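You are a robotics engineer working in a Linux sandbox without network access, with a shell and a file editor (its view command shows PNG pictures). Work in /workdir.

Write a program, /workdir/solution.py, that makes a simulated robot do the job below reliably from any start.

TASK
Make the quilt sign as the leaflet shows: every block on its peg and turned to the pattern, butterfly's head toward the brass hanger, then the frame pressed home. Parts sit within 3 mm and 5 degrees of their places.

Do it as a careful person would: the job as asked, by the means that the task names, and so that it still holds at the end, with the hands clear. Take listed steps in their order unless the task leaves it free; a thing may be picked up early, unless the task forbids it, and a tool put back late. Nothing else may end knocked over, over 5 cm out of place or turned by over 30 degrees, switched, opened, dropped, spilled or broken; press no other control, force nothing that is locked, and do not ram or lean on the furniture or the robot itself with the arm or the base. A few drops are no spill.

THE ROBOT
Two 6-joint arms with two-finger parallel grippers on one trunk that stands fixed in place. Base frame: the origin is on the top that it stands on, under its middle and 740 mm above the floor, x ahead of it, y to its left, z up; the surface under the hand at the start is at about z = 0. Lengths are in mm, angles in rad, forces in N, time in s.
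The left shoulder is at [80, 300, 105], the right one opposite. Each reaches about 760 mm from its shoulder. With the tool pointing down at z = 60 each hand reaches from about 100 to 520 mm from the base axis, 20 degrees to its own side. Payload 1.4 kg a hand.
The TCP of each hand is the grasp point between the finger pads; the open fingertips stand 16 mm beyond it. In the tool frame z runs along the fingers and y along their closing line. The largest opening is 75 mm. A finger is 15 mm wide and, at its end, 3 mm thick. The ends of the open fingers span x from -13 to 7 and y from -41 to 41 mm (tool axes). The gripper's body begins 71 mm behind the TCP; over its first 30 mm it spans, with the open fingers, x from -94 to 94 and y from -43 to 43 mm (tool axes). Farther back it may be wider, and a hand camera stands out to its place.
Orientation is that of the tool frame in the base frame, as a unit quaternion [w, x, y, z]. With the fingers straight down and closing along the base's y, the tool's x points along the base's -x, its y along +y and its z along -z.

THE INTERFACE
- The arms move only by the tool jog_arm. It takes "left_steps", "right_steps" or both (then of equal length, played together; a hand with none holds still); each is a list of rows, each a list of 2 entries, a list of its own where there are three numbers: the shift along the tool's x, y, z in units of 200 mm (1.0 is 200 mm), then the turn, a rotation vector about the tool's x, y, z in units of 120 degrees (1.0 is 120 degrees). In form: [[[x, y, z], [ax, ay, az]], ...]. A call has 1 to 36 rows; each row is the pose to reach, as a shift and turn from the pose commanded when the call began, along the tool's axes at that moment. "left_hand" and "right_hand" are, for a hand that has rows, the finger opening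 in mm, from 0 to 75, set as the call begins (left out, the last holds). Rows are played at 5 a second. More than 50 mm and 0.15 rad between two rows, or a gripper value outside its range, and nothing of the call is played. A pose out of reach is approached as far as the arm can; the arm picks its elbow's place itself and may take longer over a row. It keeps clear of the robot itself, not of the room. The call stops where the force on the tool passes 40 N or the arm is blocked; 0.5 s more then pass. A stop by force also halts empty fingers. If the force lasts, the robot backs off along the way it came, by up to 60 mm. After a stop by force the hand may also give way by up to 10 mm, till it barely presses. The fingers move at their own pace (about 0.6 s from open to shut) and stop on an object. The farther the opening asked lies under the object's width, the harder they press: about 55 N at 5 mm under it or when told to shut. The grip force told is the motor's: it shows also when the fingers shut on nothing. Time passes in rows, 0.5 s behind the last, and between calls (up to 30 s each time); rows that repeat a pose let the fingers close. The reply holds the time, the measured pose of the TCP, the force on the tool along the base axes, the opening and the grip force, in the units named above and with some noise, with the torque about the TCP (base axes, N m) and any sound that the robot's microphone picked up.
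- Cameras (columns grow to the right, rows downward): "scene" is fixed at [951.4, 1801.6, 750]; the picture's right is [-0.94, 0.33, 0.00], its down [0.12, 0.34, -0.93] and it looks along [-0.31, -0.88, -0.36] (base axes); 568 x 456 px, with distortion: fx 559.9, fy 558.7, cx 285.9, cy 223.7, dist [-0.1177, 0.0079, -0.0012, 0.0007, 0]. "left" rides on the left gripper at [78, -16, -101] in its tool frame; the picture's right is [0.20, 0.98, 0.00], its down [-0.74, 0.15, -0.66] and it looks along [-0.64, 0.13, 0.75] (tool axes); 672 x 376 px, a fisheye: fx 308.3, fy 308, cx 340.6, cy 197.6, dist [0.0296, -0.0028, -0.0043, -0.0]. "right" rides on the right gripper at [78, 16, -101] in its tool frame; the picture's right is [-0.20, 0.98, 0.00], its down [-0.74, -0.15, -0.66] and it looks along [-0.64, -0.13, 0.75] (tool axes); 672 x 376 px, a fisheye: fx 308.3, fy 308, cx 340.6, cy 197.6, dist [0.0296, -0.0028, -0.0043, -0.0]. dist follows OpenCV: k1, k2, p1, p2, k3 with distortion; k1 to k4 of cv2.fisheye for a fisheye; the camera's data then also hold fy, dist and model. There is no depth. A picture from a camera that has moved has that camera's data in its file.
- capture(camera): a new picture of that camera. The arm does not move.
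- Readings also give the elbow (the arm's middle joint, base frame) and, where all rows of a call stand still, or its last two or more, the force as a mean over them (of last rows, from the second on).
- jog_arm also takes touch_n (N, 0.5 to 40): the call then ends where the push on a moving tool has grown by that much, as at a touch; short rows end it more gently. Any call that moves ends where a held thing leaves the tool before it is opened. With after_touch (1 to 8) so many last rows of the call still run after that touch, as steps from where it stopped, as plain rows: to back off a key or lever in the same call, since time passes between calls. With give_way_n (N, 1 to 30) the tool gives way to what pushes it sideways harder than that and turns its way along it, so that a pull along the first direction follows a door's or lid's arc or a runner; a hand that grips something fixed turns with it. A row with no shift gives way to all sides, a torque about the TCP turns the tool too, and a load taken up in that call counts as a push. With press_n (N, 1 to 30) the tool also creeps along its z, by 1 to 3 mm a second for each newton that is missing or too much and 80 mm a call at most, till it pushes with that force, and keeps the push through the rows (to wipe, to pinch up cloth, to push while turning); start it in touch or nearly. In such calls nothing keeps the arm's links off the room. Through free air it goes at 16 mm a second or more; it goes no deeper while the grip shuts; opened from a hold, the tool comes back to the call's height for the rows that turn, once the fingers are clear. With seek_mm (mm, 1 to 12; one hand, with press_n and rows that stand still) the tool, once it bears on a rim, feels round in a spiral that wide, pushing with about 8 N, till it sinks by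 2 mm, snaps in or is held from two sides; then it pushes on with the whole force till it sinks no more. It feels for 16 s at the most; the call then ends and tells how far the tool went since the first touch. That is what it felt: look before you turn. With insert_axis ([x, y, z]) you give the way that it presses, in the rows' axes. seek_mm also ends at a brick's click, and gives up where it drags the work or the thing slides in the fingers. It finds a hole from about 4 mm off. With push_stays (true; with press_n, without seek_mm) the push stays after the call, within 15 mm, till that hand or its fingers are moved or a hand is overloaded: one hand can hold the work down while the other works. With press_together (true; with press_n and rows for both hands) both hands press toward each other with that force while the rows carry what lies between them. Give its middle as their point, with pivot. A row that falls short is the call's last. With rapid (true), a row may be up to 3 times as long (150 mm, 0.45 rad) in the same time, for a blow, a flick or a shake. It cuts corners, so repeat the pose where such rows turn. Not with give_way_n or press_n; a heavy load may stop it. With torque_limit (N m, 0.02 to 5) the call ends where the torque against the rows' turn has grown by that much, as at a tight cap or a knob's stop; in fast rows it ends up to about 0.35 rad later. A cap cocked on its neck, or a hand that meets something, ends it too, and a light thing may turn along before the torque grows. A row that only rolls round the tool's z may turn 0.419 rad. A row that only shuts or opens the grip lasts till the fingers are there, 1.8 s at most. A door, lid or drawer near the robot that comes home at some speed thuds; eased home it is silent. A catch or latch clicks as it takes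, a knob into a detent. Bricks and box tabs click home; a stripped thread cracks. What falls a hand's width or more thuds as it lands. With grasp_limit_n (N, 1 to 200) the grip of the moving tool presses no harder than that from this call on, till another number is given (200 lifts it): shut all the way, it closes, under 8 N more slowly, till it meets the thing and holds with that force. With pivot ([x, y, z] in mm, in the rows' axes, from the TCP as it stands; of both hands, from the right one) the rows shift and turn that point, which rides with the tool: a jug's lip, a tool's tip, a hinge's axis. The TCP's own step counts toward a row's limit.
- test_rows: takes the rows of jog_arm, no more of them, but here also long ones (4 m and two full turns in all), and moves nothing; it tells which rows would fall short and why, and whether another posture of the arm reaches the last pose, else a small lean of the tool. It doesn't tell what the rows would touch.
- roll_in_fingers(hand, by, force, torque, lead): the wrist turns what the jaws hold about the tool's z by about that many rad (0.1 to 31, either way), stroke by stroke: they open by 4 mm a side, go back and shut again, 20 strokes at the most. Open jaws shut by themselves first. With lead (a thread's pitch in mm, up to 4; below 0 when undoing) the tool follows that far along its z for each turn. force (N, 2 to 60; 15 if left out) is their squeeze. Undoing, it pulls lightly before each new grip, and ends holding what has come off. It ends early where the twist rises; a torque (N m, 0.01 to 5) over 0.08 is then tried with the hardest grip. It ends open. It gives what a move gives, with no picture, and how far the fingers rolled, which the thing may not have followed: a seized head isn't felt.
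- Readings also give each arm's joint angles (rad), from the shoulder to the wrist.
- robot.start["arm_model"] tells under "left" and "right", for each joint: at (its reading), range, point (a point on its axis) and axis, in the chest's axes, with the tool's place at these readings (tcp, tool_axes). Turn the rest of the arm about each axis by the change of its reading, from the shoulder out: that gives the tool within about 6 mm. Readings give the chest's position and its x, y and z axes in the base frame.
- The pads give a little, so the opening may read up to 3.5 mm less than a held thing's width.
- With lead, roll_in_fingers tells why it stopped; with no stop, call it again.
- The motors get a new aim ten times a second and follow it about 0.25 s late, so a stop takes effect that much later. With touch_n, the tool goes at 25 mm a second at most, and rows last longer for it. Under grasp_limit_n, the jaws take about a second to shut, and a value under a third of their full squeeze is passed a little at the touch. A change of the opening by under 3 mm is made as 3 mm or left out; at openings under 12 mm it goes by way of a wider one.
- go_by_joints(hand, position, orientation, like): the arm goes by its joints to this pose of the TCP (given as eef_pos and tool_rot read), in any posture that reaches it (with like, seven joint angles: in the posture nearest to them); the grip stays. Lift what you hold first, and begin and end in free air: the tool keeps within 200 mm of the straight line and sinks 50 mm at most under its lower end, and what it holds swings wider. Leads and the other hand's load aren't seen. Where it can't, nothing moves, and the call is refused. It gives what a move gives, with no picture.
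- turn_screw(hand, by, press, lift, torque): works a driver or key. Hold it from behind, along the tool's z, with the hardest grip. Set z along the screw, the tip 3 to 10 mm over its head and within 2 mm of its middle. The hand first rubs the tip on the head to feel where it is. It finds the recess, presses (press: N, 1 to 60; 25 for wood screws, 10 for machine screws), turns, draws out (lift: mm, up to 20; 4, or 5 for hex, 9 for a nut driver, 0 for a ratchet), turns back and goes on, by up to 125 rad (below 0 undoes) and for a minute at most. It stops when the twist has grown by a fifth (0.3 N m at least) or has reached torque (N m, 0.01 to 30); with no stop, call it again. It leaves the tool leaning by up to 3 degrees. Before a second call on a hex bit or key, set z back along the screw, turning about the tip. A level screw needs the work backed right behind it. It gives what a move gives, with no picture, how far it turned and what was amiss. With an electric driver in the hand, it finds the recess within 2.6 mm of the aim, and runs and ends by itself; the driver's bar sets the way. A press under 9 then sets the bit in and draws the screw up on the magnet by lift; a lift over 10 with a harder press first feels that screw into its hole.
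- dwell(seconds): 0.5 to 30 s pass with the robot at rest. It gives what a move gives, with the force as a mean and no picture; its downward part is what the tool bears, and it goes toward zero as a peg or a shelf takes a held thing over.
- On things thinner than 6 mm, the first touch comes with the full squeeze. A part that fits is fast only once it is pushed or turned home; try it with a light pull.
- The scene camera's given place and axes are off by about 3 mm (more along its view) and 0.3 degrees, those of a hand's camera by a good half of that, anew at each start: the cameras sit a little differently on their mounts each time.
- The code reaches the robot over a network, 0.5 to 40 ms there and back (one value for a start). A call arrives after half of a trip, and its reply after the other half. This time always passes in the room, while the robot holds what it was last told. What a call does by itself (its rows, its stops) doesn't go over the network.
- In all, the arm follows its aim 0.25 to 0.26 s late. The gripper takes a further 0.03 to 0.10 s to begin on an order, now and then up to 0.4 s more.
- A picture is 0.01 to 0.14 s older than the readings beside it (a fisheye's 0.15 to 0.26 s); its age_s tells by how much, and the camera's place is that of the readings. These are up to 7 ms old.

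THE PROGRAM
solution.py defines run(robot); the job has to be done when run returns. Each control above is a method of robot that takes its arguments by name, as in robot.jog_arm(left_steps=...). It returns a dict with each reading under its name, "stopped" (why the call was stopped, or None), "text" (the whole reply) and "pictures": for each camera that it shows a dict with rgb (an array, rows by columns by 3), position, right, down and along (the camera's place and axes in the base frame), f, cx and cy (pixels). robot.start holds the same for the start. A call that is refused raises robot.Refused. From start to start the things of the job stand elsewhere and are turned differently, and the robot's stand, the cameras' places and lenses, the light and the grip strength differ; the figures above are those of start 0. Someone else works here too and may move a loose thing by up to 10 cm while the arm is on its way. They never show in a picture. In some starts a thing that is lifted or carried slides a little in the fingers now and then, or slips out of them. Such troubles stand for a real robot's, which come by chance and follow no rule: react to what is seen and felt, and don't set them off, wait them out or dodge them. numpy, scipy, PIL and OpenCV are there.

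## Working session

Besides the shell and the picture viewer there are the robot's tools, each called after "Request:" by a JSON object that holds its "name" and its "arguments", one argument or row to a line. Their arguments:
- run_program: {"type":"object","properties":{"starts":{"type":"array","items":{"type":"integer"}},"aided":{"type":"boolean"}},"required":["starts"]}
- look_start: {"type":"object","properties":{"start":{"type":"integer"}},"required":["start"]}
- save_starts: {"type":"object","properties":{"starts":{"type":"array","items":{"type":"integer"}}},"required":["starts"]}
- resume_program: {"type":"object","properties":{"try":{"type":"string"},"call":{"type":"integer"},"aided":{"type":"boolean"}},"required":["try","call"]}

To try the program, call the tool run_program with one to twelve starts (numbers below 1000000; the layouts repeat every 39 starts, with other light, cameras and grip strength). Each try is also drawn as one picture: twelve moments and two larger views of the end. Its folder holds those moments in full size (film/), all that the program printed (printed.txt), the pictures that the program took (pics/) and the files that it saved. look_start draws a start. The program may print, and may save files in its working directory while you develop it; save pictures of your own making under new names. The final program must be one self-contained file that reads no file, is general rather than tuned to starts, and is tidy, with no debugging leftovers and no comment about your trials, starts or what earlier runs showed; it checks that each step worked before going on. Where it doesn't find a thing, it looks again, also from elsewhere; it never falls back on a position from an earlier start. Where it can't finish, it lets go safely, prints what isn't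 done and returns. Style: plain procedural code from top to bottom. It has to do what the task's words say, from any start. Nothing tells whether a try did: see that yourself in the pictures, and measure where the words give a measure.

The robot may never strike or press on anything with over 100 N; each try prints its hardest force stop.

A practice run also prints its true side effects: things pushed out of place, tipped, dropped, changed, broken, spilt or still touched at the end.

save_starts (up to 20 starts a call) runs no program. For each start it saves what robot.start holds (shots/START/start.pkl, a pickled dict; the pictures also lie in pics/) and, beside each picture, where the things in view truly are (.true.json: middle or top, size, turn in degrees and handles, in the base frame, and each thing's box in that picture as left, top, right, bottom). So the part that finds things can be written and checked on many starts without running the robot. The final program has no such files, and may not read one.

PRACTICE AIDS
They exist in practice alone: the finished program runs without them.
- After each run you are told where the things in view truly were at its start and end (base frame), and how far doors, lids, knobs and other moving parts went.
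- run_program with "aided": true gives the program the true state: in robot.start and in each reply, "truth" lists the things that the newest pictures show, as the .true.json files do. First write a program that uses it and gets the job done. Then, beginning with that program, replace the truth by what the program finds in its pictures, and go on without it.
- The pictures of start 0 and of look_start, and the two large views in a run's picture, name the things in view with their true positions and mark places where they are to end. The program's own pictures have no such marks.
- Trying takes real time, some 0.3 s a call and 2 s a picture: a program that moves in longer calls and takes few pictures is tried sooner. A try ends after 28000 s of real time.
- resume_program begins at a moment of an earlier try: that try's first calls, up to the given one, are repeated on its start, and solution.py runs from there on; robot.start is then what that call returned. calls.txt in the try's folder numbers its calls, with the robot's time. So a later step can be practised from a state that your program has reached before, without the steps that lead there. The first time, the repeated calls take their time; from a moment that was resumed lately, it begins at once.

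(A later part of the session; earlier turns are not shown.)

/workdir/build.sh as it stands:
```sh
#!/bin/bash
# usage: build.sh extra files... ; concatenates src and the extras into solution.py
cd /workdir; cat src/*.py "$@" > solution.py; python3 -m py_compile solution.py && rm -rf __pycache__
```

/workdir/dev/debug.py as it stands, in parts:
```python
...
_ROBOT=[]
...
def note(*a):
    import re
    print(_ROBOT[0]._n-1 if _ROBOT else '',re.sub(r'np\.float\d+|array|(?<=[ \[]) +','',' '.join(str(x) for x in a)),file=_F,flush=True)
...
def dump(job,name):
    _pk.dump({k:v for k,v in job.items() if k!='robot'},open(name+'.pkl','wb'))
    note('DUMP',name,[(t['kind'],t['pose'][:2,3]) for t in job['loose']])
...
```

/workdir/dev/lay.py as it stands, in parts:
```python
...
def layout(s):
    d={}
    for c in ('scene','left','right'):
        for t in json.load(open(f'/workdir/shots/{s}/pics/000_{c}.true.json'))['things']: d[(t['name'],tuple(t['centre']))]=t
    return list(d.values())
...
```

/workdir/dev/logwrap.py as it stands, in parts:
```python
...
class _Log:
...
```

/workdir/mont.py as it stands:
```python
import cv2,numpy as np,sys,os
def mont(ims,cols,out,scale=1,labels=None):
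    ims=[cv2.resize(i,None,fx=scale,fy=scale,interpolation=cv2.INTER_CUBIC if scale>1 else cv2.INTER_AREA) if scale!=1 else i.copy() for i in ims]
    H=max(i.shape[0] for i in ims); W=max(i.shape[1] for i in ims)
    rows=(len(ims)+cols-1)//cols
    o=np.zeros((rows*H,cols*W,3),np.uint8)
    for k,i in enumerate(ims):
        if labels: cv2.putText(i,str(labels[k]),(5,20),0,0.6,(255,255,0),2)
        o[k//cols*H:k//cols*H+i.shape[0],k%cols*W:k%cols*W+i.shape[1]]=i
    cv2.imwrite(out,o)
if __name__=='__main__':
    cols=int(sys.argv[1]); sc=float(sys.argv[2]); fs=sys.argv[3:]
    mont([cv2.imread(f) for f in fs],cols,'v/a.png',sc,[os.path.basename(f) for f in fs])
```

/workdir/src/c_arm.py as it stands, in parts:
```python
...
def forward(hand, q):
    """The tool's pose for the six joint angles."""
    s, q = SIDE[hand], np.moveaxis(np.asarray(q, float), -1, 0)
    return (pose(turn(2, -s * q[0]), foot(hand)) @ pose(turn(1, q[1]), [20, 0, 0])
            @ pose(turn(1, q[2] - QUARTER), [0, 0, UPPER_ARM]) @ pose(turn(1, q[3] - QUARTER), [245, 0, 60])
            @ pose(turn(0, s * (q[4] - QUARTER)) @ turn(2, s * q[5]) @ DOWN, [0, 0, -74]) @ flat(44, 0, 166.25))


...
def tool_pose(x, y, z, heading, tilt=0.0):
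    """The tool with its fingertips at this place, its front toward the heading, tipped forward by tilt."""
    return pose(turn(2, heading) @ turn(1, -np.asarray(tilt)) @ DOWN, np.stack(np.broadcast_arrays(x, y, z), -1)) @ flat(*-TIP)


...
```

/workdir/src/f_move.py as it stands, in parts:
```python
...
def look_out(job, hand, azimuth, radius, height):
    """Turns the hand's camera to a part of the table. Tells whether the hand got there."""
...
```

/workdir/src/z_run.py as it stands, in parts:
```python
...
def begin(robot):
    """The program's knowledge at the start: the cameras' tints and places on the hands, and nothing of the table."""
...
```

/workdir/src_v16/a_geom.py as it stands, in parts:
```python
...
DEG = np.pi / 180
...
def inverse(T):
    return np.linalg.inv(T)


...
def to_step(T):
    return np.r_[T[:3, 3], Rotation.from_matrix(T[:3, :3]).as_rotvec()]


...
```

```bash
cd /workdir && cat src/g_work.py src/h_frame.py src/z_run.py dev/logwrap.py dev/debug.py dev/dig.py
```

```text
# ---------------------------------------------------------------- taking and setting down

HELD_GAP = {"block": (42, 52), "frame": (14, 25)}
GRIP_SLACK = {"block": np.array([2.5, 1.6]), "frame": np.array([4.0, 3.0])}


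def lose_hold(job):
    """The held thing counts as missing from now on, till a picture shows where it has come to lie."""
    held, job["held"] = job["held"], None
    if held:
        mark_missing(job, held["kind"], tool_now(job, held["hand"]) @ inverse(held["grip"]), held["moves"])


def still_held(job):
    if job["held"]:
        low, high = HELD_GAP[sort_of(job["held"]["kind"])]
        if not low < gap_now(job, job["held"]["hand"]) < high:
            note("LOST", job["held"]["kind"])  #D
            lose_hold(job)
    return job["held"] is not None


def let_go(job, hand, gap):
    """Opens the fingers, lifts the hand clear and looks at what it left."""
    set_fingers(job, hand, gap)
    lose_hold(job)
    rise(job, hand, 65)
    return look(job, hand)


def stayed(thing, planned, within):
    return thing["seen"] and apart(thing["pose"], planned) < within and abs(yaw_of(inverse(planned) @ thing["pose"])) < 10 * DEG


def reach_round(job, hand, thing, grip):
    """Brings the open fingers down on both sides of the thing. Tells whether they stand right to take it."""
    sort, planned = sort_of(thing["kind"]), thing["pose"]
    target, slack = planned @ grip, GRIP_SLACK[sort]
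    if not settle(job, hand, flat(0, 0, GRIP_DEPTH[sort] + 15) @ target, 3.5, 7):
        return False
    for leeway in (1, 1.2, 1.6, 1.6):
        if not settle(job, hand, target, *slack):
            return False
        look(job, hand)
        if not stayed(thing, planned, 7):
            return False
        target = thing["measured"] @ grip
        note("  pregrasp", tips_miss(job, hand, target), thing["measured"][:3, 3])  #D
        if (tips_miss(job, hand, target) < leeway * slack).all():
            return True
    return False


def pick_up(job, plan):
    """Takes the thing with the planned grip and lifts it. Tells whether it is in the hand."""
    thing, hand, grip = plan["thing"], plan["hand"], plan["grip"]
    kind, sort, planned = thing["kind"], sort_of(thing["kind"]), thing["pose"]
    if sort == "block" and not plan["direct"]:
        grip = flat(0, 0, -3) @ grip
    use_hand(job, hand)
    travel(job, hand, raised(job, hand, planned @ grip, 58), OPENING[sort])
    look(job, hand)
    if stayed(thing, planned, 25):
        if reach_round(job, hand, thing, grip):
            job["held"] = {"kind": kind, "hand": hand, "grip": grip, "moves": thing["moves"]}
            forget(job, thing)
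            set_fingers(job, hand, 0)
            if still_held(job) and rise(job, hand, 28 + DROOP[sort]) and still_held(job):
                look(job, hand)
                if job["held"]["seen"]:
                    return True
                move(job, hand, thing["measured"] @ grip)
        let_go(job, hand, OPENING[sort])
    if not thing["seen"] or stayed(thing, planned, 7):
        job["failed"].append(planned @ grip)
    if not thing["seen"]:
        forget(job, thing)
        if not all_known(job, kind):
            mark_missing(job, kind, planned, thing["moves"])
    return False


def free_spot(job, wanted):
    """The pose nearest to the wanted one at which the held thing can be set down as it is held, or None."""
    held = job["held"]
    spots, narrow = table_spots(job, held)
    if not len(spots):
        return None
    cost = pose_cost(job, held["hand"], spots @ held["grip"], ground(job), OPENING[sort_of(held["kind"])]) + narrow
    cost += np.linalg.norm(spots[:, :2, 3] - wanted[:2, 3], axis=1) / 40 + abs(spots - wanted)[:, :2, :2].max((1, 2))
    return spots[cost.argmin()] if np.isfinite(cost.min()) else None


def set_down(job, spot):
    """Sets the held thing down on the table at or near this pose."""
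    held, spot = job["held"], levelled(spot)
    hand, sort = held["hand"], sort_of(held["kind"])
    held["moves"] += 1
    for attempt in range(4):
        chosen = free_spot(job, spot)
        if attempt and arrived and (chosen is None or apart(chosen, spot) < 30):
            break
        spot = spot if chosen is None else chosen
        arrived = travel(job, hand, raised(job, hand, spot @ held["grip"], 26 + DROOP[sort]))
        if not still_held(job):
            break
        look(job, hand)
    if still_held(job) and settle(job, hand, flat(0, 0, 6 + DROOP[sort] / 2) @ spot @ held["grip"], 5, 4) and still_held(job):
        move(job, hand, flat(0, 0, -2) @ spot @ held["grip"], 4, shake=True)
    let_go(job, hand, OPENING[sort])


def put_back(job, plan):
    """Ends an attempt that went wrong, with the thing back on the table if it is still in the hand."""
    if still_held(job) and rise(job, plan["hand"], 20 + DROOP[sort_of(job["held"]["kind"])]) and still_held(job):
        set_down(job, plan["thing"]["pose"])
    else:
        let_go(job, plan["hand"], OPENING[sort_of(plan["thing"]["kind"])])


def fetch(job, kind, seats):
    """Gets a thing of this kind into a hand, held so that it can go to one of these seats. Gives the plan, or None."""
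    for _ in range(12):
        things = find_things(job, kind)
        plan = plan_move(job, things, board_pose(job["calibration"]) @ seats) if things else None
        if plan is None:
            return None
        note("PLAN", kind, plan["hand"], plan["direct"], round(plan["cost"], 1), plan["thing"]["pose"][:2, 3], plan["goal"][:2, 3], np.degrees(np.arccos(-plan["grip"][2, 2])), plan["thing"]["askew"])  #D
        if pick_up(job, plan):
            if plan["direct"]:
                return plan
            set_down(job, plan["goal"])
    return None


def lying_at(job, kind, seat, turns):
    """Whether a thing of this kind was found lying on this seat of the board. It then counts as loose no more."""
    for thing in find_things(job, kind):
        T = inverse(board_pose(job["calibration"]) @ seat) @ thing["pose"]
        if np.hypot(*T[:2, 3]) < 5 and T[2, 3] < 7 and abs(wrap(yaw_of(T), 2 * np.pi / turns)) < 6 * DEG:
            forget(job, thing)
            return True
    return False


# ---------------------------------------------------------------- the blocks

def held_against(job, view, T):
    """The held thing's pose as seen from the place T on the board, as a shift and a turn."""
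    return to_step(inverse(board_seen(job, view) @ T) @ camera_of(job, view) @ held_pose(job))


def tip_depth(grip):
    """How far under the held block's top the fingertips reach."""
    return BLOCK_TOP - apply(grip, TIP + [[x, y, 0] for x in (-4, 4) for y in (-10, 10)])[:, 2].min() - 1.3


def put_on_peg(job, slot):
    """Lowers the held block onto its peg, shy of its neighbours. Tells whether it may be let go there."""
    held, seat = job["held"], slot_pose(slot)
    hand, B = held["hand"], board_pose(job["calibration"])
    beside = [np.subtract(other, slot) for other in job["placed"] if abs(np.subtract(other, slot)).sum() == 1]
    away = -np.sum(beside + [(0, 0)], 0)
    over_neighbour = any(abs((seat @ held["grip"])[:2, 1] @ way) > 0.7 for way in beside)
    place = lambda z, shy: flat(*(shy * away), z) @ seat
    if not any(travel(job, hand, raised(job, hand, B @ place(0, 2.5) @ held["grip"], 42)) or not job["held"] for _ in range(2)):
        return False
    for _ in range(5):
        if not still_held(job) or not settle(job, hand, B @ place(28, 2.5) @ held["grip"], 3, 4.5) or not still_held(job):
            return False
        view = look(job, hand)
        B, miss = board_seen(job, view), held_against(job, view, place(0, 2.5))
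        note("  above", slot, miss[:3], np.degrees(miss[3:]))  #D
        if not held["seen"] or reach_margin(job, hand, B @ seat @ held["grip"]) < 0:
            return False
        if np.hypot(*miss[:2]) > 4 or np.linalg.norm(miss[3:]) > 2.5 * DEG:
            continue
        lowest = np.clip(tip_depth(held["grip"]) - 0.7, 1.5, 5) if over_neighbour else 1.5
        if not move(job, hand, B @ place(15, 2) @ held["grip"], 4, shake=True):
            continue
        for push in (0, 4):
            move(job, hand, B @ place(lowest - push, 0.4) @ held["grip"], 4, shake=True)
            if not still_held(job):
                return False
            miss = held_against(job, look(job, hand), seat)
            note("  lowered", slot, lowest, miss[:3], np.degrees(miss[3:]))  #D
            if miss[2] < PEG_TOP - FIELD_TOP - 2.5 and np.hypot(*miss[:2]) < 3:
                return True
            if miss[2] > PEG_TOP - FIELD_TOP + 2 or np.hypot(*miss[:2]) > 2:
                break
    return False


def check_block(job, view, slot):
    """How far the block on this peg stands proud, or None where it isn't seen there."""
    seat = inverse(camera_of(job, view)) @ board_seen(job, view) @ slot_pose(slot)
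    others = [box(seat @ inverse(slot_pose(slot)) @ T, BLOCK_HALF - 2, BLOCK_TOP - 1.5)
              for other, T in job["placed"].items() if other != slot]
    fits = [fit_thing(view, PATTERN[slot][0], seat @ flat(0, 0, z), spread(0.3, 3, 2, 1.5), (2.5, 1.2, 0.7), others)
            for z in (0, 6)]
    fit = max(fits, key=lambda f: f["share"])
    note("  check", slot, [(round(f["share"], 2), f["count"], round(f["face"], 2), mmdeg(inverse(seat) @ f["pose"])) for f in fits])  #D
    if fit["share"] < 0.6 or fit["face"] < 0.7:
        return None
    T = inverse(seat) @ fit["pose"]
    return T[2, 3] + BLOCK_HALF * lean_of(T) / 2


def press_block(job, slot):
    """Pushes a block that has stuck on its peg home with the shut fingertips."""
    x, y = (board_pose(job["calibration"]) @ slot_pose(slot))[:2, 3]
    headings, tilts = (a.ravel() for a in np.meshgrid(np.arange(0, 360, 20) * DEG, TILTS[:5]))
    T = tool_pose(x, y, SIGN_TOP + 6, headings, tilts)
    costs = np.array([pose_cost(job, hand, T, ground(job), 0) + 4 * tilts + 2 * (hand != job["working"]) for hand in HANDS])
    h, k = np.unravel_index(costs.argmin(), costs.shape)
    hand = HANDS[h]
    use_hand(job, hand)
    note("PUSH")  #D
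    if np.isfinite(costs.min()) and travel(job, hand, raised(job, hand, T[k], 30), 0) and settle(job, hand, flat(0, 0, 10) @ T[k], 4, 5):
        move(job, hand, flat(0, 0, -20) @ T[k], 5, shake=True)
    rise(job, hand, 25)
    return let_go(job, hand, OPENING["block"])


def block_sits(job, view, slot):
    """Whether the block sits home on its peg, pushed down where needed. If not, it counts as missing."""
    proud = check_block(job, view, slot)
    for limit in (2.5, 4):
        if proud is not None and proud > limit:
            proud = check_block(job, press_block(job, slot), slot)
    if proud is None or proud > 4:
        del job["placed"][slot]
        mark_missing(job, PATTERN[slot][0], board_pose(job["calibration"]) @ slot_pose(slot))
    return slot in job["placed"]


def place_block(job, slot):
    """Fetches a block of the slot's kind and seats it there. Tells whether it sits."""
    kind, seat = PATTERN[slot][0], slot_pose(slot)
    note("SLOT", slot)  #D
    for _ in range(7):
        if lying_at(job, kind, seat, 1):
            job["placed"][slot] = seat
            view = look(job, job["working"])
        else:
            plan = fetch(job, kind, seat[None])
            if plan is None:
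                return False
            if not put_on_peg(job, slot):
                put_back(job, plan)
                continue
            job["placed"][slot], job["held"] = seat, None
            view = let_go(job, plan["hand"], 57)
        if block_sits(job, view, slot):
            return True
    return False


def doubtful_slots(job):
    """The slots whose blocks no view of the whole sign shows home and turned to the pattern."""
    slots = list(job["placed"])
    for view in looks_at(job, board_pose(job["calibration"])[:2, 3], 4):
        prouds = [check_block(job, view, slot) for slot in slots]
        slots = [slot for slot, proud in zip(slots, prouds) if proud is None or proud > 3]
        if not slots:
            break
    return slots

# ---------------------------------------------------------------- the frame

def put_over_blocks(job, seat):
    """Lowers the held frame round the blocks until it is just over the board. Tells whether it may be let go there."""
    held = job["held"]
    hand, B = held["hand"], board_pose(job["calibration"])
    if not any(travel(job, hand, raised(job, hand, B @ seat @ held["grip"], 62)) or not job["held"] for _ in range(2)):
        return False
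    for _ in range(6):
        if not still_held(job) or not settle(job, hand, B @ flat(0, 0, 42) @ seat @ held["grip"], 2, 4) or not still_held(job):
            return False
        view = look(job, hand)
        B, miss = board_seen(job, view), held_against(job, view, seat)
        note("  above frame", miss[:3], np.degrees(miss[3:]))  #D
        if not held["seen"] or reach_margin(job, hand, B @ seat @ held["grip"]) < 0:
            return False
        if np.hypot(*miss[:2]) > 2.5 or np.linalg.norm(miss[3:]) > 1.5 * DEG:
            continue
        for z in (18, 7):
            move(job, hand, B @ flat(0, 0, z) @ seat @ held["grip"], 4, shake=True)
            if not still_held(job):
                return False
        miss = held_against(job, look(job, hand), seat)
        note("  lowered frame", miss[:3], np.degrees(miss[3:]))  #D
        if miss[2] < 13 and np.hypot(*miss[:2]) < 4:
            return True
    return False


def frame_miss(job, view):
    """The frame's pose as seen from its seat on the board, as a shift and a turn; None where it isn't seen there."""
    seat = inverse(camera_of(job, view)) @ board_seen(job, view) @ FRAME_SEAT
    blocks = [box(seat @ inverse(FRAME_SEAT), PITCH + BLOCK_HALF - 4, SIGN_TOP - 2)]
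    fits = [fit_thing(view, "frame", seat @ flat(0, 0, z), spread(3, 5, 2, 2), (5, 2.5, 1.2, 0.7), blocks) for z in (1, 7)]
    fit = max(fits, key=lambda f: f["share"])
    note("  frame", round(fit["share"], 2), fit["count"], mmdeg(inverse(seat) @ fit["pose"]))  #D
    return to_step(inverse(seat) @ fit["pose"]) if fit["good"] else None


def plan_press(job):
    """A pose for each hand with its shut fingertips on the frame, opposite one another and each on its own side."""
    B, heights, best = board_pose(job["calibration"]), ground(job), (np.inf, None)
    headings, tilts = (a.ravel() for a in np.meshgrid(np.arange(0, 360, 15) * DEG, TILTS[:5]))
    for skew in range(-45, 46, 15):
        across = turn(2, skew * DEG)[:, 1]
        spot = across * FRAME_WALL / abs(across @ B[:3, :3]).max()
        total, poses = abs(skew) / 30, {}
        for hand in HANDS:
            T = tool_pose(*(B[:3, 3] + SIDE[hand] * spot + [0, 0, RIM_TOP + FRAME_TOP]), headings, tilts)
            points = T[:, None, :3, 3] + np.einsum("kij,nj->kni", T[:, :3, :3], hand_points(hand, 0))
            room = SIDE[hand] * (points - B[:3, 3]) @ across
            cost = pose_cost(job, hand, flat(0, 0, 6) @ T, heights, 0) + np.clip(25 - room.min(1), 0, None) / 6 + 8 * tilts ** 2
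            cost += np.where(reach_margin(job, hand, flat(0, 0, -70) @ T) > 0, 0, 10)
            total, poses[hand] = total + cost.min(), T[cost.argmin()]
        best = min(best, (total, poses), key=lambda option: option[0])
    note("PRESS", round(best[0], 1), [(apply(T, TIP), np.degrees(np.arccos(-T[2, 2]))) for T in best[1].values()])  #D
    return best[1]


def press_frame(job):
    """Pushes the frame straight down with both hands, harder step by step, until it snaps home."""
    poses, depth, push = plan_press(job), dict.fromkeys(HANDS, 0), dict.fromkeys(HANDS, 0)
    if poses is None:
        return
    hands = sorted(HANDS, key=lambda h: h != job["working"])
    for hand in hands:
        travel(job, hand, raised(job, hand, poses[hand], 30), 0)
        look(job, hand)
    tips_off = lambda hand: tips_miss(job, hand, poses[hand])[0]
    if all(settle(job, hand, flat(0, 0, 10) @ poses[hand], 2.5, 4) and tips_off(hand) < 5 for hand in hands):
        while not job["snapped"]:
            hand = min(hands, key=lambda h: push[h] + depth[h] / 10)
            depth[hand] += 8
            if push[hand] > 28 or depth[hand] > 90 or not move(job, hand, flat(0, 0, -depth[hand]) @ poses[hand], 5):
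                break
            push[hand] = force_now(job, hand)[2]
            if tips_off(hand) > 8:
                break
    for hand in hands:
        move(job, hand, flat(0, 0, 22) @ poses[hand])
    park(job, hands[1])
    rise(job, hands[0], 40, 75)


def frame_lies(job, view, proud):
    """Whether the frame lies round the blocks, at most so far over its seat."""
    miss = frame_miss(job, view)
    if miss is None:
        misses = (frame_miss(job, other) for other in looks_at(job, board_pose(job["calibration"])[:2, 3], 3))
        miss = next((m for m in misses if m is not None), None)
    return miss is not None and np.hypot(*miss[:2]) < 4 and miss[2] + FRAME_HALF * np.hypot(*miss[3:5]) / 2 < proud


def place_frame(job):
    """Fetches the frame, lays it round the blocks and presses it home. Tells whether it snapped in."""
    seats = np.array([FRAME_SEAT @ flat(0, 0, 0, k * QUARTER) for k in range(4)])
    note("SLOT", "frame")  #D
    for _ in range(6):
        job["snapped"] = False
        if lying_at(job, "frame", FRAME_SEAT, 4):
            job["frame_on"] = True
            view = look(job, job["working"])
        else:
            plan = fetch(job, "frame", seats)
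            if plan is None:
                return False
            if not put_over_blocks(job, inverse(board_pose(job["calibration"])) @ plan["goal"]):
                put_back(job, plan)
                continue
            job["frame_on"], job["held"] = True, None
            view = let_go(job, plan["hand"], 36)
        dump(job, "frame")  #D
        if frame_lies(job, view, 12):
            for _ in range(3):
                if not job["snapped"]:
                    press_frame(job)
            if frame_lies(job, look(job, job["working"]), 5) or job["snapped"]:
                return job["snapped"]
        job["frame_on"] = False
        mark_missing(job, "frame", board_pose(job["calibration"]) @ FRAME_SEAT)
    return False

# ---------------------------------------------------------------- the job

def begin(robot):
    """The program's knowledge at the start: the cameras' tints and places on the hands, and nothing of the table."""
    job = {"robot": robot, "reading": robot.start, "command": {}, "tint": {}, "mount": {}, "bias": {},
           "calibration": np.r_[ARM_GUESS, ARM_GUESS, 0, 0, 0],
           "doubt": np.diag(np.r_[ARM_DOUBT, ARM_DOUBT, 100, 100, 1] ** 2),
           "heights": np.full(MAP_SHAPE, UNSEEN), "loose": [], "placed": {}, "failed": [], "knocks": 0,
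           "board_found": False, "frame_on": False, "snapped": False, "held": None, "missing": None, "working": None}
    for hand in HANDS:
        picture, gap = robot.start["pictures"][hand], gap_now(job, hand)
        job["tint"][hand] = table_tint(picture["rgb"])
        view = make_view(picture, hand, gap, nominal_mount(hand), job["tint"][hand])
        job["mount"][hand] = measure_mount(view, hand, gap)[0]
    for hand in HANDS:
        go_to_joints(job, hand, raised(job, hand, tool_now(job, hand), 45))
    return job


def make_sign(job):
    """Works through the leaflet's steps. Gives what could not be done, or None."""
    survey(job)
    dump(job, "survey")  #D
    if not search(job, lambda: job["board_found"]):
        return "the board and its hanger were not found, so nothing was put together"
    for slot, (kind, _) in PATTERN.items():
        if not place_block(job, slot):
            return f"the {kind} block of row {2 - slot[1]}, column {2 + slot[0]} and all steps after it"
    note("SLOT", "all")  #D
    for slot in doubtful_slots(job):
        note("DOUBT", slot)  #D
        view = next(looks_at(job, (board_pose(job["calibration"]) @ slot_pose(slot))[:2, 3], 1), None) or look(job, job["working"])
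        if not block_sits(job, view, slot) and not place_block(job, slot):
            return f"the block of row {2 - slot[1]}, column {2 + slot[0]} is not home, and the frame is not on"
    dump(job, "blocks")  #D
    if not place_frame(job):
        return "the frame was not heard to snap home" if job["frame_on"] else "the frame is not on the sign"
    return None


def run(robot):
    robot = _Log(robot)  #D
    _ROBOT.append(robot)  #D
    job = begin(robot)
    undone = make_sign(job)
    park(job, job["working"])
    print("Not done: " + undone + "." if undone else "The quilt sign is made.")

import pickle as _pk, time as _tm
class _Log:
    def __init__(self, robot):
        self._r = robot; self.start = robot.start; self.Refused = robot.Refused; self._n = 0
        self._f = open('log.pkl', 'wb'); self._put('start', {}, robot.start)
    def _put(self, name, kw, r):
        _pk.dump((self._n, name, kw, r), self._f); self._f.flush(); self._n += 1
    def note(self, name, data):
        _pk.dump((self._n - 1, 'note:' + name, {}, data), self._f); self._f.flush()
    def __getattr__(self, name):
        fn = getattr(self._r, name)
        def call(**kw):
            r = fn(**kw); self._put(name, kw, r); return r
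        return call

np.set_printoptions(precision=1,suppress=True,linewidth=250)
_ROBOT=[]
_F=open('notes.txt','w')
def note(*a):
    import re
    print(_ROBOT[0]._n-1 if _ROBOT else '',re.sub(r'np\.float\d+|array|(?<=[ \[]) +','',' '.join(str(x) for x in a)),file=_F,flush=True)
def mmdeg(T):
    e=to_step(T); return np.r_[e[:3],np.degrees(e[3:])]
def report(job,h,tag,T):
    r=job['reading']; N=tool_now(job,h)
    note(tag,h[0],'t',r['clock'],'tip',apply(N,TIP),'err',apply(N,TIP)-apply(T,TIP),round(np.degrees(np.linalg.norm(to_step(inverse(T)@N)[3:])),1),'F',r[h+'_ft_force'],'gap',r[h+'_finger_gap'],('STOP '+r['stopped']) if r['stopped'] else '',[l[:170] for l in r['text'].split('\n') if l and not l.startswith(('clock','left_','right_','chest','right joints','left joints'))] or '')
def dump(job,name):
    _pk.dump({k:v for k,v in job.items() if k!='robot'},open(name+'.pkl','wb'))
    note('DUMP',name,[(t['kind'],t['pose'][:2,3]) for t in job['loose']])
def snap(job):
    d={k:v for k,v in job.items() if k not in ('robot','heights','reading')}
    d['reading']={k:v for k,v in job['reading'].items() if k not in ('pictures','truth')}
    _ROBOT[0].note('job',d)
import sys,re,glob
for d in sys.argv[1:]:
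  for dd in sorted(glob.glob('/workdir/runs/'+d+'*')):
    print('==',dd.split('/')[-1]); line=''; last=None
    for l in open(dd+'/notes.txt'):
        w=l.split(); n=w[0]; tag=w[1]
        if tag=='SLOT': print(line); line=f"{n} {''.join(w[2:])}"
        elif tag=='PLAN':
            m=re.match(r'\d+ PLAN (\w+) (\w+) (\w+) (\S+) \[(.*?)\] \[(.*?)\] (\S+) (\w+)',l)
            line+=f" |{n} {m[1][:2]} {m[2][0]}{float(m[7]):.0f}{'' if m[3]=='True' else '>'}{'~' if m[8]=='True' else ''} c{float(m[4]):.0f} {','.join(str(round(float(x))) for x in m[5].split())}: "
        elif tag=='pregrasp': line+='p'
        elif tag=='grip': line+='' if ' True ' in l else f' GRIP?{n} '
        elif tag=='above': line+='a'
        elif tag=='lowered': line+='L'+str(round(float(re.findall(r'\[(.*?)\]',l)[0].split()[2])))
        elif tag=='check': line+='k'
        elif tag=='fingers': line+=' f'+str(round(float(re.search(r'gap (\S+)',l)[1])))+' '
        elif tag=='frame': line+=' fr'+w[2]
        elif tag=='MISSING': line+=f" M{n}{'-' if l.strip().endswith('[]') else '+'}"
        elif tag=='SEARCH': line+='s'
        elif tag.isupper() and tag!='DUMP': line+=f' {tag}@{n}'
        if 'STOP' in l: line+=f' STOP{n}'
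        if 'heard' in l: line+=' '+re.search(r'heard: ([^\']*)',l)[1][:12]+f'@{n}'
        if 'out of reach' in l: line+=f' SHORT{n}'
    print(line)
```

```bash
cd /workdir && awk '$1>=170 && $1<=200' runs/018_start19/notes.txt | cut -c1-330; cat dev/util.py dev/lay.py
```

```text
170  grip 0.94 70 0.9875587661965373 True [-0. 0.2 -0.1 0.4 0.1 0.1]
170  board left True ((0.94), np.int64(165), ([-0.2, 0.4, 0.1, -0. , 0. , 0. ]))
170  lowered (0, 0) 5.0 [0.4 0.6 6.3] [0.4 0.1 0.1]
171 fingers l t 328.4 tip [256.5 48.7 36.6] err [0. 0. 0.] 0.0 F [-0.8, 0.2, 0.4] gap 57.0 
173 rise l t 331.6 tip [256.9 49.3 95.5] err [0.4 0.5 -6. ] 0.9 F [0.7, 0.9, -1.5] gap 57.0 
174  board left True ((0.95), np.int64(267), ([-0.5, -0.1, 0.2, -0. , 0.1, -0.1]))
174  check (0, 0) [((0.94), np.int64(85), (1.05), ([0.3, 0.2, -1. , -0.4, -0.7, -0.7])), ((0.92), np.int64(69), (0.98), ([0.6, 0.8, 1.1, 2.3, -1.2, -0.6]))]
174 SLOT (1, 0)
174 PLAN red left True 3.3 [176.8 280.9] [255. 0.5] 0.0 False
174  way cost 1.9
176 travel l t 336.6 tip [185.7 284. 73. ] err [9. 3.2 2. ] 1.2 F [2.1, -1.0, 1.2] gap 71.9 
177  board left False None
178 move l t 338.3 tip [181.8 282. 46.7] err [3.4 1. 11.7] 0.5 F [-0.6, 1.0, 1.8] gap 71.9 ["left hand out of reach, approached as far as the arm can: row 3 (row 3: the arm would meet the robot's body; short by 11.0 mm and 0.0 rad)"]
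179 move l t 339.1 tip [181.8 281.7 46.7] err [3.4 0.8 11.7] 0.6 F [0.3, 1.0, 1.7] gap 71.9 ["left hand out of reach, approached as far as the arm can: row 1 (row 1: the arm would meet the robot's body; short by 12.0 mm and 0.017 rad)"]
180 move l t 339.8 tip [181.8 281.7 46.7] err [3.4 0.8 11.7] 0.6 F [0.3, 0.8, 1.2] gap 71.9 ["left hand out of reach, approached as far as the arm can: row 1 (row 1: the arm would meet the robot's body; short by 3.0 mm and 0.017 rad)"]
181 move l t 340.5 tip [181.8 281.7 46.7] err [3.4 0.8 33.7] 0.6 F [-0.4, 0.5, 1.4] gap 71.9 ["left hand out of reach, approached as far as the arm can: row 1 (row 1: the arm would meet the robot's body; short by 13.0 mm and 0.017 rad)"]
182 fingers l t 341.8 tip [181.7 281.7 46.6] err [0. 0. 0.] 0.0 F [-1.3, 1.1, 1.8] gap 71.9 
184 rise l t 345.2 tip [190. 280.8 123.2] err [8.2 -0.9 11.6] 0.4 F [-2.1, 1.0, -1.8] gap 71.9 
185  board left False None
185 PLAN red left True 6.2 [178.3 280.4] [255. 0.5] 0.0 False
185  way cost 0.3
187 travel l t 348.4 tip [183.8 279.4 95. ] err [5.5 -1. 24. ] 1.1 F [1.3, 0.2, 1.1] gap 71.9 
188  board left False None
189 move l t 353.2 tip [184.3 280.9 57.9] err [5.7 0.2 22.9] 0.9 F [-0.4, -0.8, -0.4] gap 71.9 
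190 move l t 356.7 tip [183.4 280.3 50.2] err [4.7 -0.4 15.2] 0.6 F [-1.2, -1.6, -0.7] gap 71.9 
191 move l t 360.2 tip [183.6 281.8 49.6] err [4.9 1. 14.6] 0.7 F [0.0, 0.9, 0.2] gap 71.9 
192 move l t 361.0 tip [183.5 281.5 48.3] err [4.8 0.8 35.3] 0.7 F [1.0, -0.9, 2.3] gap 71.9 ["left hand out of reach, approached as far as the arm can: row 1 (row 1: the arm would meet the robot's body; short by 10.0 mm and 0.017 rad)"]
193 fingers l t 362.3 tip [183.5 281.5 48.3] err [0. 0. 0.] 0.0 F [-0.2, -0.1, 0.2] gap 71.9 
195 rise l t 365.9 tip [193.2 283.1 127.4] err [9.8 1.6 14.1] 0.7 F [-2.0, 0.5, -2.0] gap 71.9 
196  board left False None
196 PLAN red right True 7.1 [-5.4 124.8] [255. 0.5] 0.0 False
196  way cost 1.1
198 travel l t 369.7 tip [212.8 362.1 148.7] err [11.4 -79.3 8.7] 13.4 F [-1.8, -2.3, -2.0] gap 75.0 
198 RESYNC
199  way cost 6.0
import pickle,numpy as np,cv2,sys
sys.path.insert(0,'/workdir')
from mont import mont
from scipy.spatial.transform import Rotation as Rot
np.set_printoptions(precision=2,suppress=True,linewidth=200)
def load(run):
    import glob
    d=glob.glob(f'/workdir/runs/{run:03d}_*')[0] if isinstance(run,int) else run
    out=[]
    with open(d+'/log.pkl','rb') as f:
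        while True:
            try: out.append(pickle.load(f))
            except (EOFError,pickle.UnpicklingError): break
    return out
def shot(s): return pickle.load(open(f'/workdir/shots/{s}/start.pkl','rb'))
def pics(d,ns):
    L={n:r for n,name,kw,r in load(d) if name=='capture'}
    return [list(L[n]['pictures'].values())[0]['rgb'][...,::-1] for n in ns]
from lib import *
import json
def layout(s):
    d={}
    for c in ('scene','left','right'):
        for t in json.load(open(f'/workdir/shots/{s}/pics/000_{c}.true.json'))['things']: d[(t['name'],tuple(t['centre']))]=t
    return list(d.values())
if __name__=='__main__':
    L=load('/workdir/runs/005_start0'); ns=[n for n,name,kw,r in L if name=='capture' and 'right' in r['pictures']]
    mont(pics('/workdir/runs/005_start0',ns[:4]),2,'/workdir/v/a.png',1.3,ns)
    ims=[]
    for s in range(39):
        im=np.full((340,260,3),255,np.uint8); px=lambda p:np.stack([(p[...,0]+150)/4.5,(750-p[...,1])/4.5],-1).round().astype(np.int32)
        for t in layout(s):
            n=t['name']; a,b=np.array(t['size'][:2])/2
            P=apply(flat(*t['centre'],t['yaw']*DEG),[[a,b,0],[-a,b,0],[-a,-b,0],[a,-b,0]])
            col=(0,0,255) if 'red q' in n else (255,0,0) if 'blue q' in n else (0,160,0) if 'green q' in n else (0,200,230) if 'butterfly b' in n else (30,60,110) if 'frame' in n else (120,180,220) if 'board' in n else (130,130,130)
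            cv2.fillPoly(im,[px(P)],col)
        for y in (300,-300): cv2.circle(im,tuple(px(np.array([60,y])).tolist()),int(465/4.5),(0,0,0),1); cv2.circle(im,tuple(px(np.array([60,y])).tolist()),8,(0,0,0),-1)
        cv2.circle(im,tuple(px(np.array([0,0])).tolist()),8,(90,0,0),-1); cv2.putText(im,str(s),(3,20),0,0.7,(0,0,0),2); im[:,-1]=0; im[-1]=0
        ims.append(im)
    mont(ims,8,'/workdir/v/b.png')
```

```bash
cd /workdir && python3 dev/dig.py 018_start19 | cut -c1-1500; awk '$1>=196 && $1<=400' runs/018_start19/notes.txt | grep -E "PLAN|out of reach|RESYNC|CAUGHT|STOP" | sed -E 's/\["(left|right) hand out of reach, approached as far as the arm can: /[/' | cut -c1-230 | head -60
```

```text
== 018_start19

28 (-1,1) |28 bl l0 c1 289,222: p f47 aL2 f57 k
51 (0,1) |51 re r0 c2 369,-117: pp f47 aL5 f57 k PUSH@76 f72 k
86 (1,1) |86 gr r0 c1 251,-99:  |89 gr r0 c1 205,-134: p f47 aL7 f57 k
110 (-1,0) |110 re r0 c2 453,-13: p f47 aL6 f57 k
132 (0,0) |132 bu l0> c6 266,355: p f47  f72  |153 bu l0 c1 276,250: p f47 aL6 f57 k
174 (1,0) |174 re l0 c3 177,281:  SHORT178 SHORT179 SHORT180 SHORT181 f72  |185 re l0 c6 178,280:  SHORT192 f72  |196 re r0 c7 -5,125:  RESYNC@198p f47 aL8 f57 k PUSH@221 f72 k PUSH@231 f72 k M244+k
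245 (-1,-1) |245 gr l0 c4 399,350: p f47 aL11aL2 f57 k
273 (0,-1) |273 re l0 c4 177,281:  SHORT277 f72  |281 re l0 c6 177,282:  SHORT285 f72  |289 re l10 c7 178,282:  SHORT293 SHORT294 SHORT295 SHORT296 f72  |300 re l10> c8 177,282:  RESYNC@302 SHORT305 f72  |309 re l20> c8 177,281:  RESYNC@311 SHORT314 SHORT315 SHORT316 SHORT317 f72  |321 re l20> c9 177,281:  RESYNC@323 f72  |330 re l0 c10 179,283:  RESYNC@332 SHORT335 f72  |339 re r38> c10 177,282:  RESYNC@343 SHORT345 f72  |349 re l10 c10 181,283:  RESYNC@351 SHORT356 SHORT357 SHORT358 SHORT359 f72  |363 re l0 c11 177,282:  RESYNC@365 SHORT368 f72  |372 re l30> c11 177,282:  RESYNC@374 SHORT376 f72  |380 re l10> c11 176,281:  RESYNC@382 SHORT384 f72  RESYNC@390
196 PLAN red right True 7.1 [-5.4 124.8] [255. 0.5] 0.0 False
198 RESYNC
245 PLAN green left True 4.4 [399.4 350. ] [205.9 98.4] 0.0 False
273 PLAN red left True 3.5 [176.9 281.4] [205.9 49.5] 0.0 False
277 move l t 533.2 tip [175. 281.4 69.2] err [-3.2 -0.3 34.2] 0.8 F [1.1, -1.0, 2.7] gap 71.9 [row 1 (row 1: the arm would meet the robot's body; short by 12.0 mm and 0.017 rad)"]
281 PLAN red left True 6.5 [177.4 281.7] [206. 49.5] 0.0 False
285 move l t 541.5 tip [178.2 280.7 61. ] err [0.3 -0.9 26. ] 0.5 F [-0.4, -0.8, 1.9] gap 71.9 [row 2 (row 2: the arm would meet the robot's body; short by 8.0 mm and 0.0 rad)"]
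289 PLAN red left True 7.1 [177.5 282.2] [206.1 49.5] 10.000000000000012 False
293 move l t 550.9 tip [180.5 281.7 51.6] err [2.2 0.8 16.6] 0.5 F [0.7, 0.0, 1.2] gap 71.9 [row 3 (row 3: the arm would meet the robot's body; short by 8.0 mm and 0.0 rad)"]
294 move l t 551.6 tip [180.6 281.7 51.6] err [2.3 0.8 16.6] 0.6 F [1.3, 1.3, 0.5] gap 71.9 [row 1 (row 1: the arm would meet the robot's body; short by 13.0 mm and 0.017 rad)"]
295 move l t 552.4 tip [180.6 281.7 51.6] err [2.3 0.8 16.6] 0.6 F [1.5, 0.2, 0.9] gap 71.9 [row 1 (row 1: the arm would meet the robot's body; short by 3.0 mm and 0.035 rad)"]
296 move l t 553.1 tip [180.5 281.7 51.6] err [2.2 0.8 38.6] 0.5 F [1.2, 0.2, 1.2] gap 71.9 [row 1 (row 1: the arm would meet the robot's body; short by 14.0 mm and 0.017 rad)"]
300 PLAN red left False 8.4 [177.2 281.5] [250. 250.] 10.000000000000012 False
302 RESYNC
305 move l t 563.1 tip [175.8 280.2 68. ] err [-1.6 -1.7 36. ] 0.5 F [-1.2, -0.3, 1.6] gap 71.9 [row 1 (row 1: the arm would meet the robot's body; short by 14.0 mm and 0.0 rad)"]
309 PLAN red left False 8.5 [177.3 281. ] [250. 250.] 19.999999999999993 False
311 RESYNC
314 move l t 573.7 tip [176.5 279.7 55.9] err [-0.8 -1.1 23.9] 0.7 F [1.4, -1.0, 2.0] gap 71.9 [row 2 (row 2: the arm would meet the robot's body; short by 12.0 mm and 0.0 rad)"]
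315 move l t 574.4 tip [176.5 279.7 55.9] err [-0.7 -1.1 23.9] 0.7 F [0.2, 0.3, 0.9] gap 71.9 [row 1 (row 1: the arm would meet the robot's body; short by 15.0 mm and 0.017 rad)"]
316 move l t 575.1 tip [176.5 279.7 55.9] err [-0.7 -1.1 23.9] 0.7 F [1.2, -0.8, 1.3] gap 71.9 [row 1 (row 1: the arm would meet the robot's body; short by 5.0 mm and 0.017 rad)"]
317 move l t 575.9 tip [176.5 279.7 55.9] err [-0.7 -1.1 45.9] 0.7 F [0.1, -0.3, 1.9] gap 71.9 [row 1 (row 1: the arm would meet the robot's body; short by 16.0 mm and 0.017 rad)"]
321 PLAN red left False 8.9 [176.9 280.7] [250. 250.] 19.999999999999993 False
323 RESYNC
330 PLAN red left True 9.5 [178.6 282.6] [206.1 49.6] 0.0 False
332 RESYNC
335 move l t 598.5 tip [177.2 283.2 66.4] err [1.2 2.8 31.4] 1.1 F [0.8, 1.0, 1.5] gap 71.9 [row 1 (row 1: the arm would meet the robot's body; short by 10.0 mm and 0.017 rad)"]
339 PLAN red right False 9.5 [176.9 282.4] [250. 275.] 38.00000000000001 False
343 RESYNC
345 move r t 618.0 tip [164.1 231.7 74.7] err [-16.5 -51.6 42.7] 0.5 F [-1.0, -5.4, -1.4] gap 71.9 ['right hand out of reach, approached as far as the arm can: row 1 (row 1: the arm would meet the other arm; short by 11.0 mm and 0
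349 PLAN red left True 10.0 [180.6 283.2] [206.1 49.6] 10.000000000000012 False
351 RESYNC
356 move l t 640.6 tip [181.4 281.6 45.2] err [3.7 1.3 10.2] 1.0 F [2.3, 1.6, 2.2] gap 71.9 [row 3 (row 3: the arm would meet the robot's body; short by 6.0 mm and 0.0 rad)"]
357 move l t 641.4 tip [181.5 281.8 45.2] err [3.8 1.5 10.2] 1.0 F [1.0, 1.2, 0.7] gap 71.9 [row 1 (row 1: the arm would meet the robot's body; short by 11.0 mm and 0.017 rad)"]
358 move l t 642.1 tip [181.5 281.8 45.2] err [3.8 1.5 10.2] 1.0 F [1.5, 1.3, 1.1] gap 71.9 [row 1 (row 1: the arm would meet the robot's body; short by 3.0 mm and 0.035 rad)"]
359 move l t 642.8 tip [181.5 281.8 45.2] err [3.8 1.5 32.2] 1.0 F [2.4, 0.6, 1.0] gap 71.9 [row 1 (row 1: the arm would meet the robot's body; short by 13.0 mm and 0.017 rad)"]
363 PLAN red left True 10.8 [177.2 281.6] [206.1 49.6] 0.0 False
365 RESYNC
368 move l t 655.9 tip [151.1 294. 78.8] err [-26.5 13.4 43.8] 103.1 F [0.9, -2.0, 0.1] gap 71.9 [row 1 (row 1: the arm would meet the robot's body; short by 4.0 mm and 0.052 rad)"]
372 PLAN red left False 11.0 [176.7 281.6] [250. 275.] 29.999999999999993 False
374 RESYNC
376 move l t 663.7 tip [151.8 299.6 80. ] err [-24.7 18.1 48. ] 62.6 F [-0.1, 0.8, -0.6] gap 71.9 [row 1 (row 1: the arm would meet the robot's body; short by 8.0 mm and 0.105 rad)"]
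380 PLAN red left False 11.4 [176.2 280.8] [250. 250.] 10.000000000000012 False
382 RESYNC
384 move l t 673.3 tip [148.1 282. 78.3] err [-28.2 0.7 46.3] 54.1 F [2.1, -0.8, 0.5] gap 71.9 [row 7 (row 7: the arm would meet the robot's body; short by 3.0 mm and 0.07 rad)"]
390 RESYNC
```

```bash
cd /workdir/dev && python3 - <<'E'
from lay import *
rows=[]
for s in range(39):
    for t in layout(s):
        n=t['name']
        if 'block' in n or 'frame' in n or 'board' in n:
            c=np.array(t['centre'][:2])
            dl=np.hypot(*(c-[60,300])); dr=np.hypot(*(c-[60,-300]))
            rows.append((min(dl,dr),s,n,c.round(),round(t['yaw']),round(max(dl,dr))))
rows.sort(key=lambda r:r[0])
for r in rows[:30]: print(round(r[0]),*r[1:])
print()
rows.sort(key=lambda r:r[3][0])
for r in rows[:25]: print(round(r[0]),*r[1:])
E
```

```text
103 34 red quilt block [ 151. -252.] -28 559
119 19 red quilt block [178. 282.] 167 594
123 32 red quilt block [176. 340.] -98 650
126 32 red quilt block [173. 245.] 166 557
135 9 blue quilt block [158. 207.] 39 516
145 16 blue quilt block [194. 245.] 176 561
148 8 green quilt block [166. 197.] 99 508
149 29 red quilt block [191. 370.] -102 683
158 23 green quilt block [  84. -144.] -4 445
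163 15 red quilt block [ 34. 139.] -21 440
164 33 red quilt block [ 176. -184.] 99 498
167 13 red quilt block [132. 149.] -12 455
167 31 green quilt block [  93. -136.] -15 437
169 35 red quilt block [228. 321.] 156 643
170 23 red quilt block [ 190. -190.] -126 507
179 27 green quilt block [  60. -121.] 127 421
183 37 red quilt block [ 222. -386.] -121 705
184 25 red quilt block [102. 121.] 132 423
184 36 green quilt block [244. 309.] -18 636
185 12 butterfly block [228. 222.] -86 548
186 29 red quilt block [146. 135.] -180 443
186 19 red quilt block [ -1. 124.] 38 428
188 2 red quilt block [ 99. 116.] 38 418
191 33 green quilt block [147. 130.] 168 439
192 31 red quilt block [250. 325.] 158 653
192 26 blue quilt block [129. 121.] 28 427
192 34 green quilt block [ 88. 110.] 180 411
195 5 red quilt block [ 54. 105.] 74 405
195 12 green quilt block [255. 308.] -89 639
196 10 green quilt block [241. 374.] 80 698

186 19 red quilt block [ -1. 124.] 38 428
163 15 red quilt block [ 34. 139.] -21 440
201 28 red quilt block [ 39. 100.] 106 401
195 5 red quilt block [ 54. 105.] 74 405
179 27 green quilt block [  60. -121.] 127 421
232 1 red quilt block [82. 69.] 32 370
246 8 butterfly block [ 82. -55.] 87 356
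158 23 green quilt block [  84. -144.] -4 445
208 0 red quilt block [85. 94.] -2 395
192 34 green quilt block [ 88. 110.] 180 411
246 20 blue quilt block [ 91. -56.] 116 357
167 31 green quilt block [  93. -136.] -15 437
227 11 red quilt block [97. 76.] -169 378
188 2 red quilt block [ 99. 116.] 38 418
184 25 red quilt block [102. 121.] 132 423
260 28 red quilt block [103. -44.] -44 347
272 16 blue quilt block [111. -33.] 18 337
289 36 red quilt block [113.  16.] -106 320
274 23 red quilt block [114.  31.] 95 335
257 31 red quilt block [119.  50.] 173 355
198 21 green quilt block [121. 112.] 50 416
297 18 red quilt block [125.  10.] 31 317
197 6 red quilt block [127. 115.] -41 420
192 26 blue quilt block [129. 121.] 28 427
251 34 red quilt block [129. -59.] -139 366
```

```bash
cd /workdir && cat dev/x5.py; ls dev; ls runs/018_start19; python3 -c "
from PIL import Image
im=Image.open('shots/34/pics/000_scene.png'); print(im.size)
im.crop((120,80,480,330)).resize((1440,1000),Image.LANCZOS).save('v/a.png')"
```

```text
def run(robot):
    robot=_Log(robot); _ROBOT.append(robot)
    job=begin(robot)
    def rep(tag,hand,q):
        r=job['reading']; m=joints_now(job,hand)
        note(tag,hand[0],'cmd',(q*100).round(),'err',((m-q)*100).round(),'F',np.round(r[hand+'_ft_force']),'M',np.round(np.array(r[hand+'_wrist_torque'])*100),np.round(r[hand+'_eef_pos']),r['stopped'])
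    hand='right'
    for q0,q1 in ((0.6,0.5),(0.6,0.9),(0.0,0.5)):
        for q2 in (1.0,0.8,0.65,0.5):
            for q3 in (1.2,1.35,1.5):
                q=np.array([q0,q1 if q2<0.9 else min(q1,0.7),q2,q3,QUARTER,0.0])
                follow(job,hand,np.vstack([in_rows(hand,[job['command'][hand],q],25,0.1),[q]*6])); rep('a',hand,q)
                if q3==1.5:
                    job['reading']=robot.dwell(seconds=3); rep('  dwell',hand,q)
base0.py
bf.pkl
cal1.pkl
cal1.py
cal2.py
cal3.py
cal4.py
cal5.py
cal6.py
cam.py
chroma.py
collect.py
debug.py
dig.py
e1.py
e2.py
e3.py
fing.py
fing2.py
kin0.py
lay.py
lib.py
logwrap.py
p1.py
q1.py
q3.py
q4.py
q5.py
q6.py
q7.py
q8.py
replay.py
sag.py
sag2.py
sag3.py
t_all.py
t_arm.py
t_arm2.py
t_arm3.py
t_bb.py
t_bd.py
t_bf.py
t_blocks.py
t_col.py
t_f2.py
t_f3.py
t_f4.py
t_face.py
t_fly.py
t_fr.py
t_fr2.py
t_fr3.py
t_fr4.py
t_fr5.py
t_gr.py
t_inv.py
t_pg.py
t_plan.py
t_press.py
util.py
x0.py
x1.py
x2.py
x3.py
x4.py
x5.py
calls.txt
film
film.png
log.pkl
notes.txt
pics
printed.txt
solution.py
survey.pkl
(568, 456)
```

View /workdir/v/a.png

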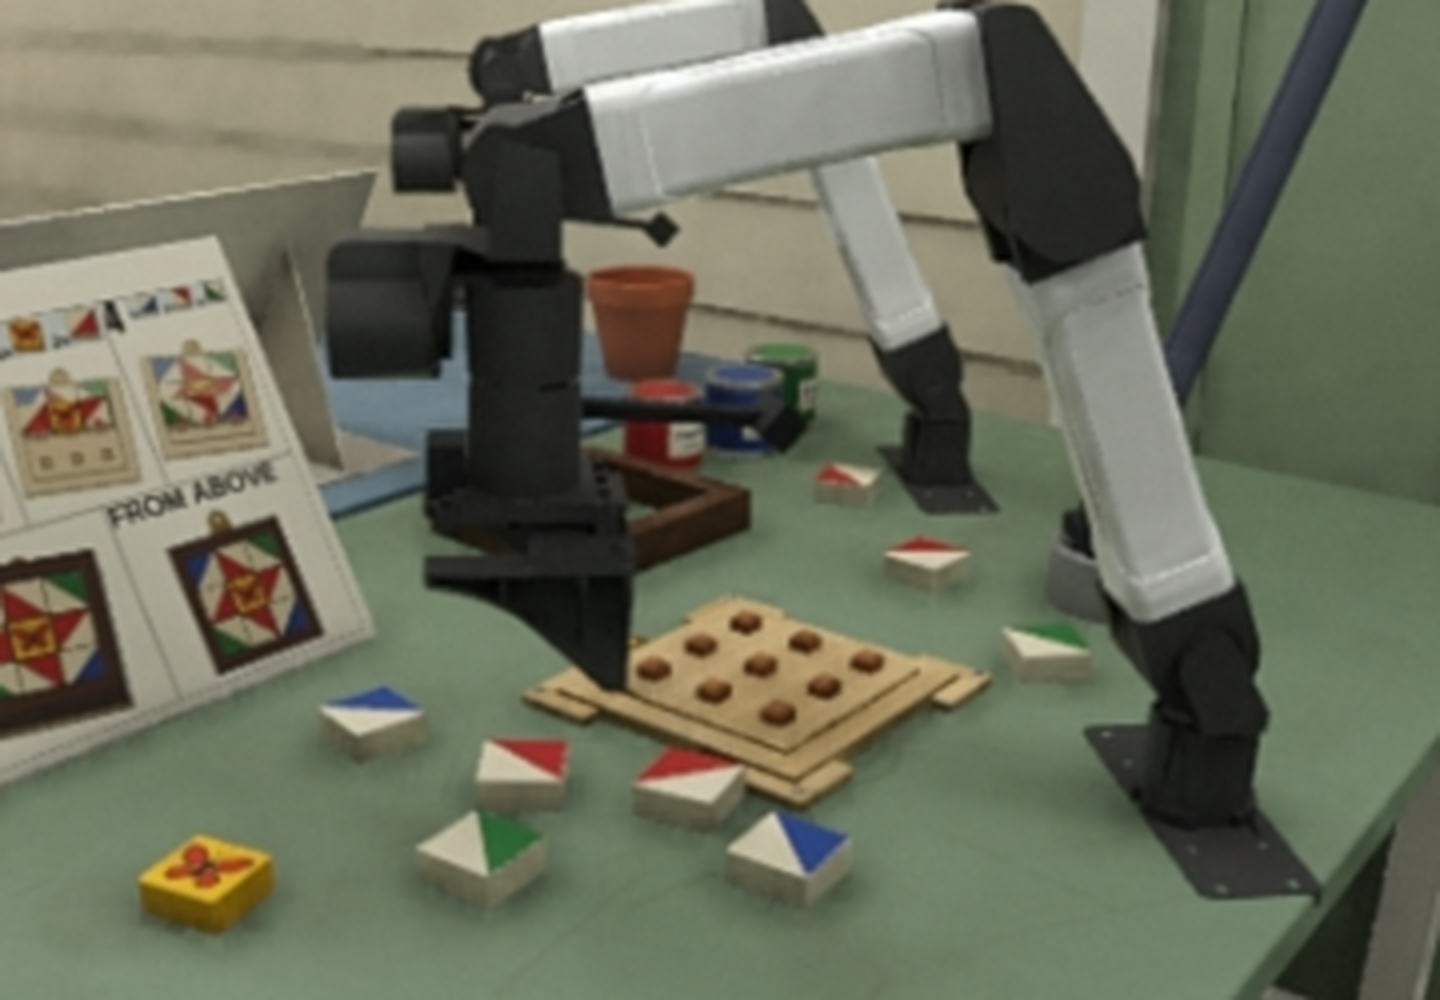

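```bash
cd /workdir && cat > dev/x6.py <<'E'

def run(robot):
    robot=_Log(robot); _ROBOT.append(robot)
    job=begin(robot)
    out=[]
    def test(hand,Ts):
        steps=[to_step(T) for T in inverse(forward(hand,job['command'][hand]))@np.array(Ts)]
        r=robot.test_rows(**{hand+'_steps':[[(s[:3]/200).tolist(),(s[3:]/(120*DEG)).tolist()] for s in steps]})
        return r
    hand='left'
    look_out(job,hand,0,230,140)
    first=True
    for az in (0,-45):
      for head in (0,-30,30,-60,60,-90,90,-115,115):
        for tilt in (0,-15,-30,15):
          for z in ((13,70) if az==0 else (13,)):
            rs=np.arange(230,70,-5)
            Ts=[tool_pose(60+r*np.cos(az*DEG),300+r*np.sin(az*DEG),z,(az+head)*DEG,tilt*DEG) for r in rs]
            try: r=test(hand,Ts)
            except robot.Refused as e:
                note('REF',az,head,tilt,z,str(e)[:200]); continue
            if first: note({k:v for k,v in r.items() if k not in('pictures','truth')}); first=False
            out.append((hand,az,head,tilt,z,Ts,r['text']))
            note(az,head,tilt,z,r['text'][:260].replace('\n',' | '))
    _pk.dump(out,open('probe.pkl','wb'))
E
./build.sh dev/logwrap.py dev/debug.py dev/x6.py
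```

```text
(no output)
```

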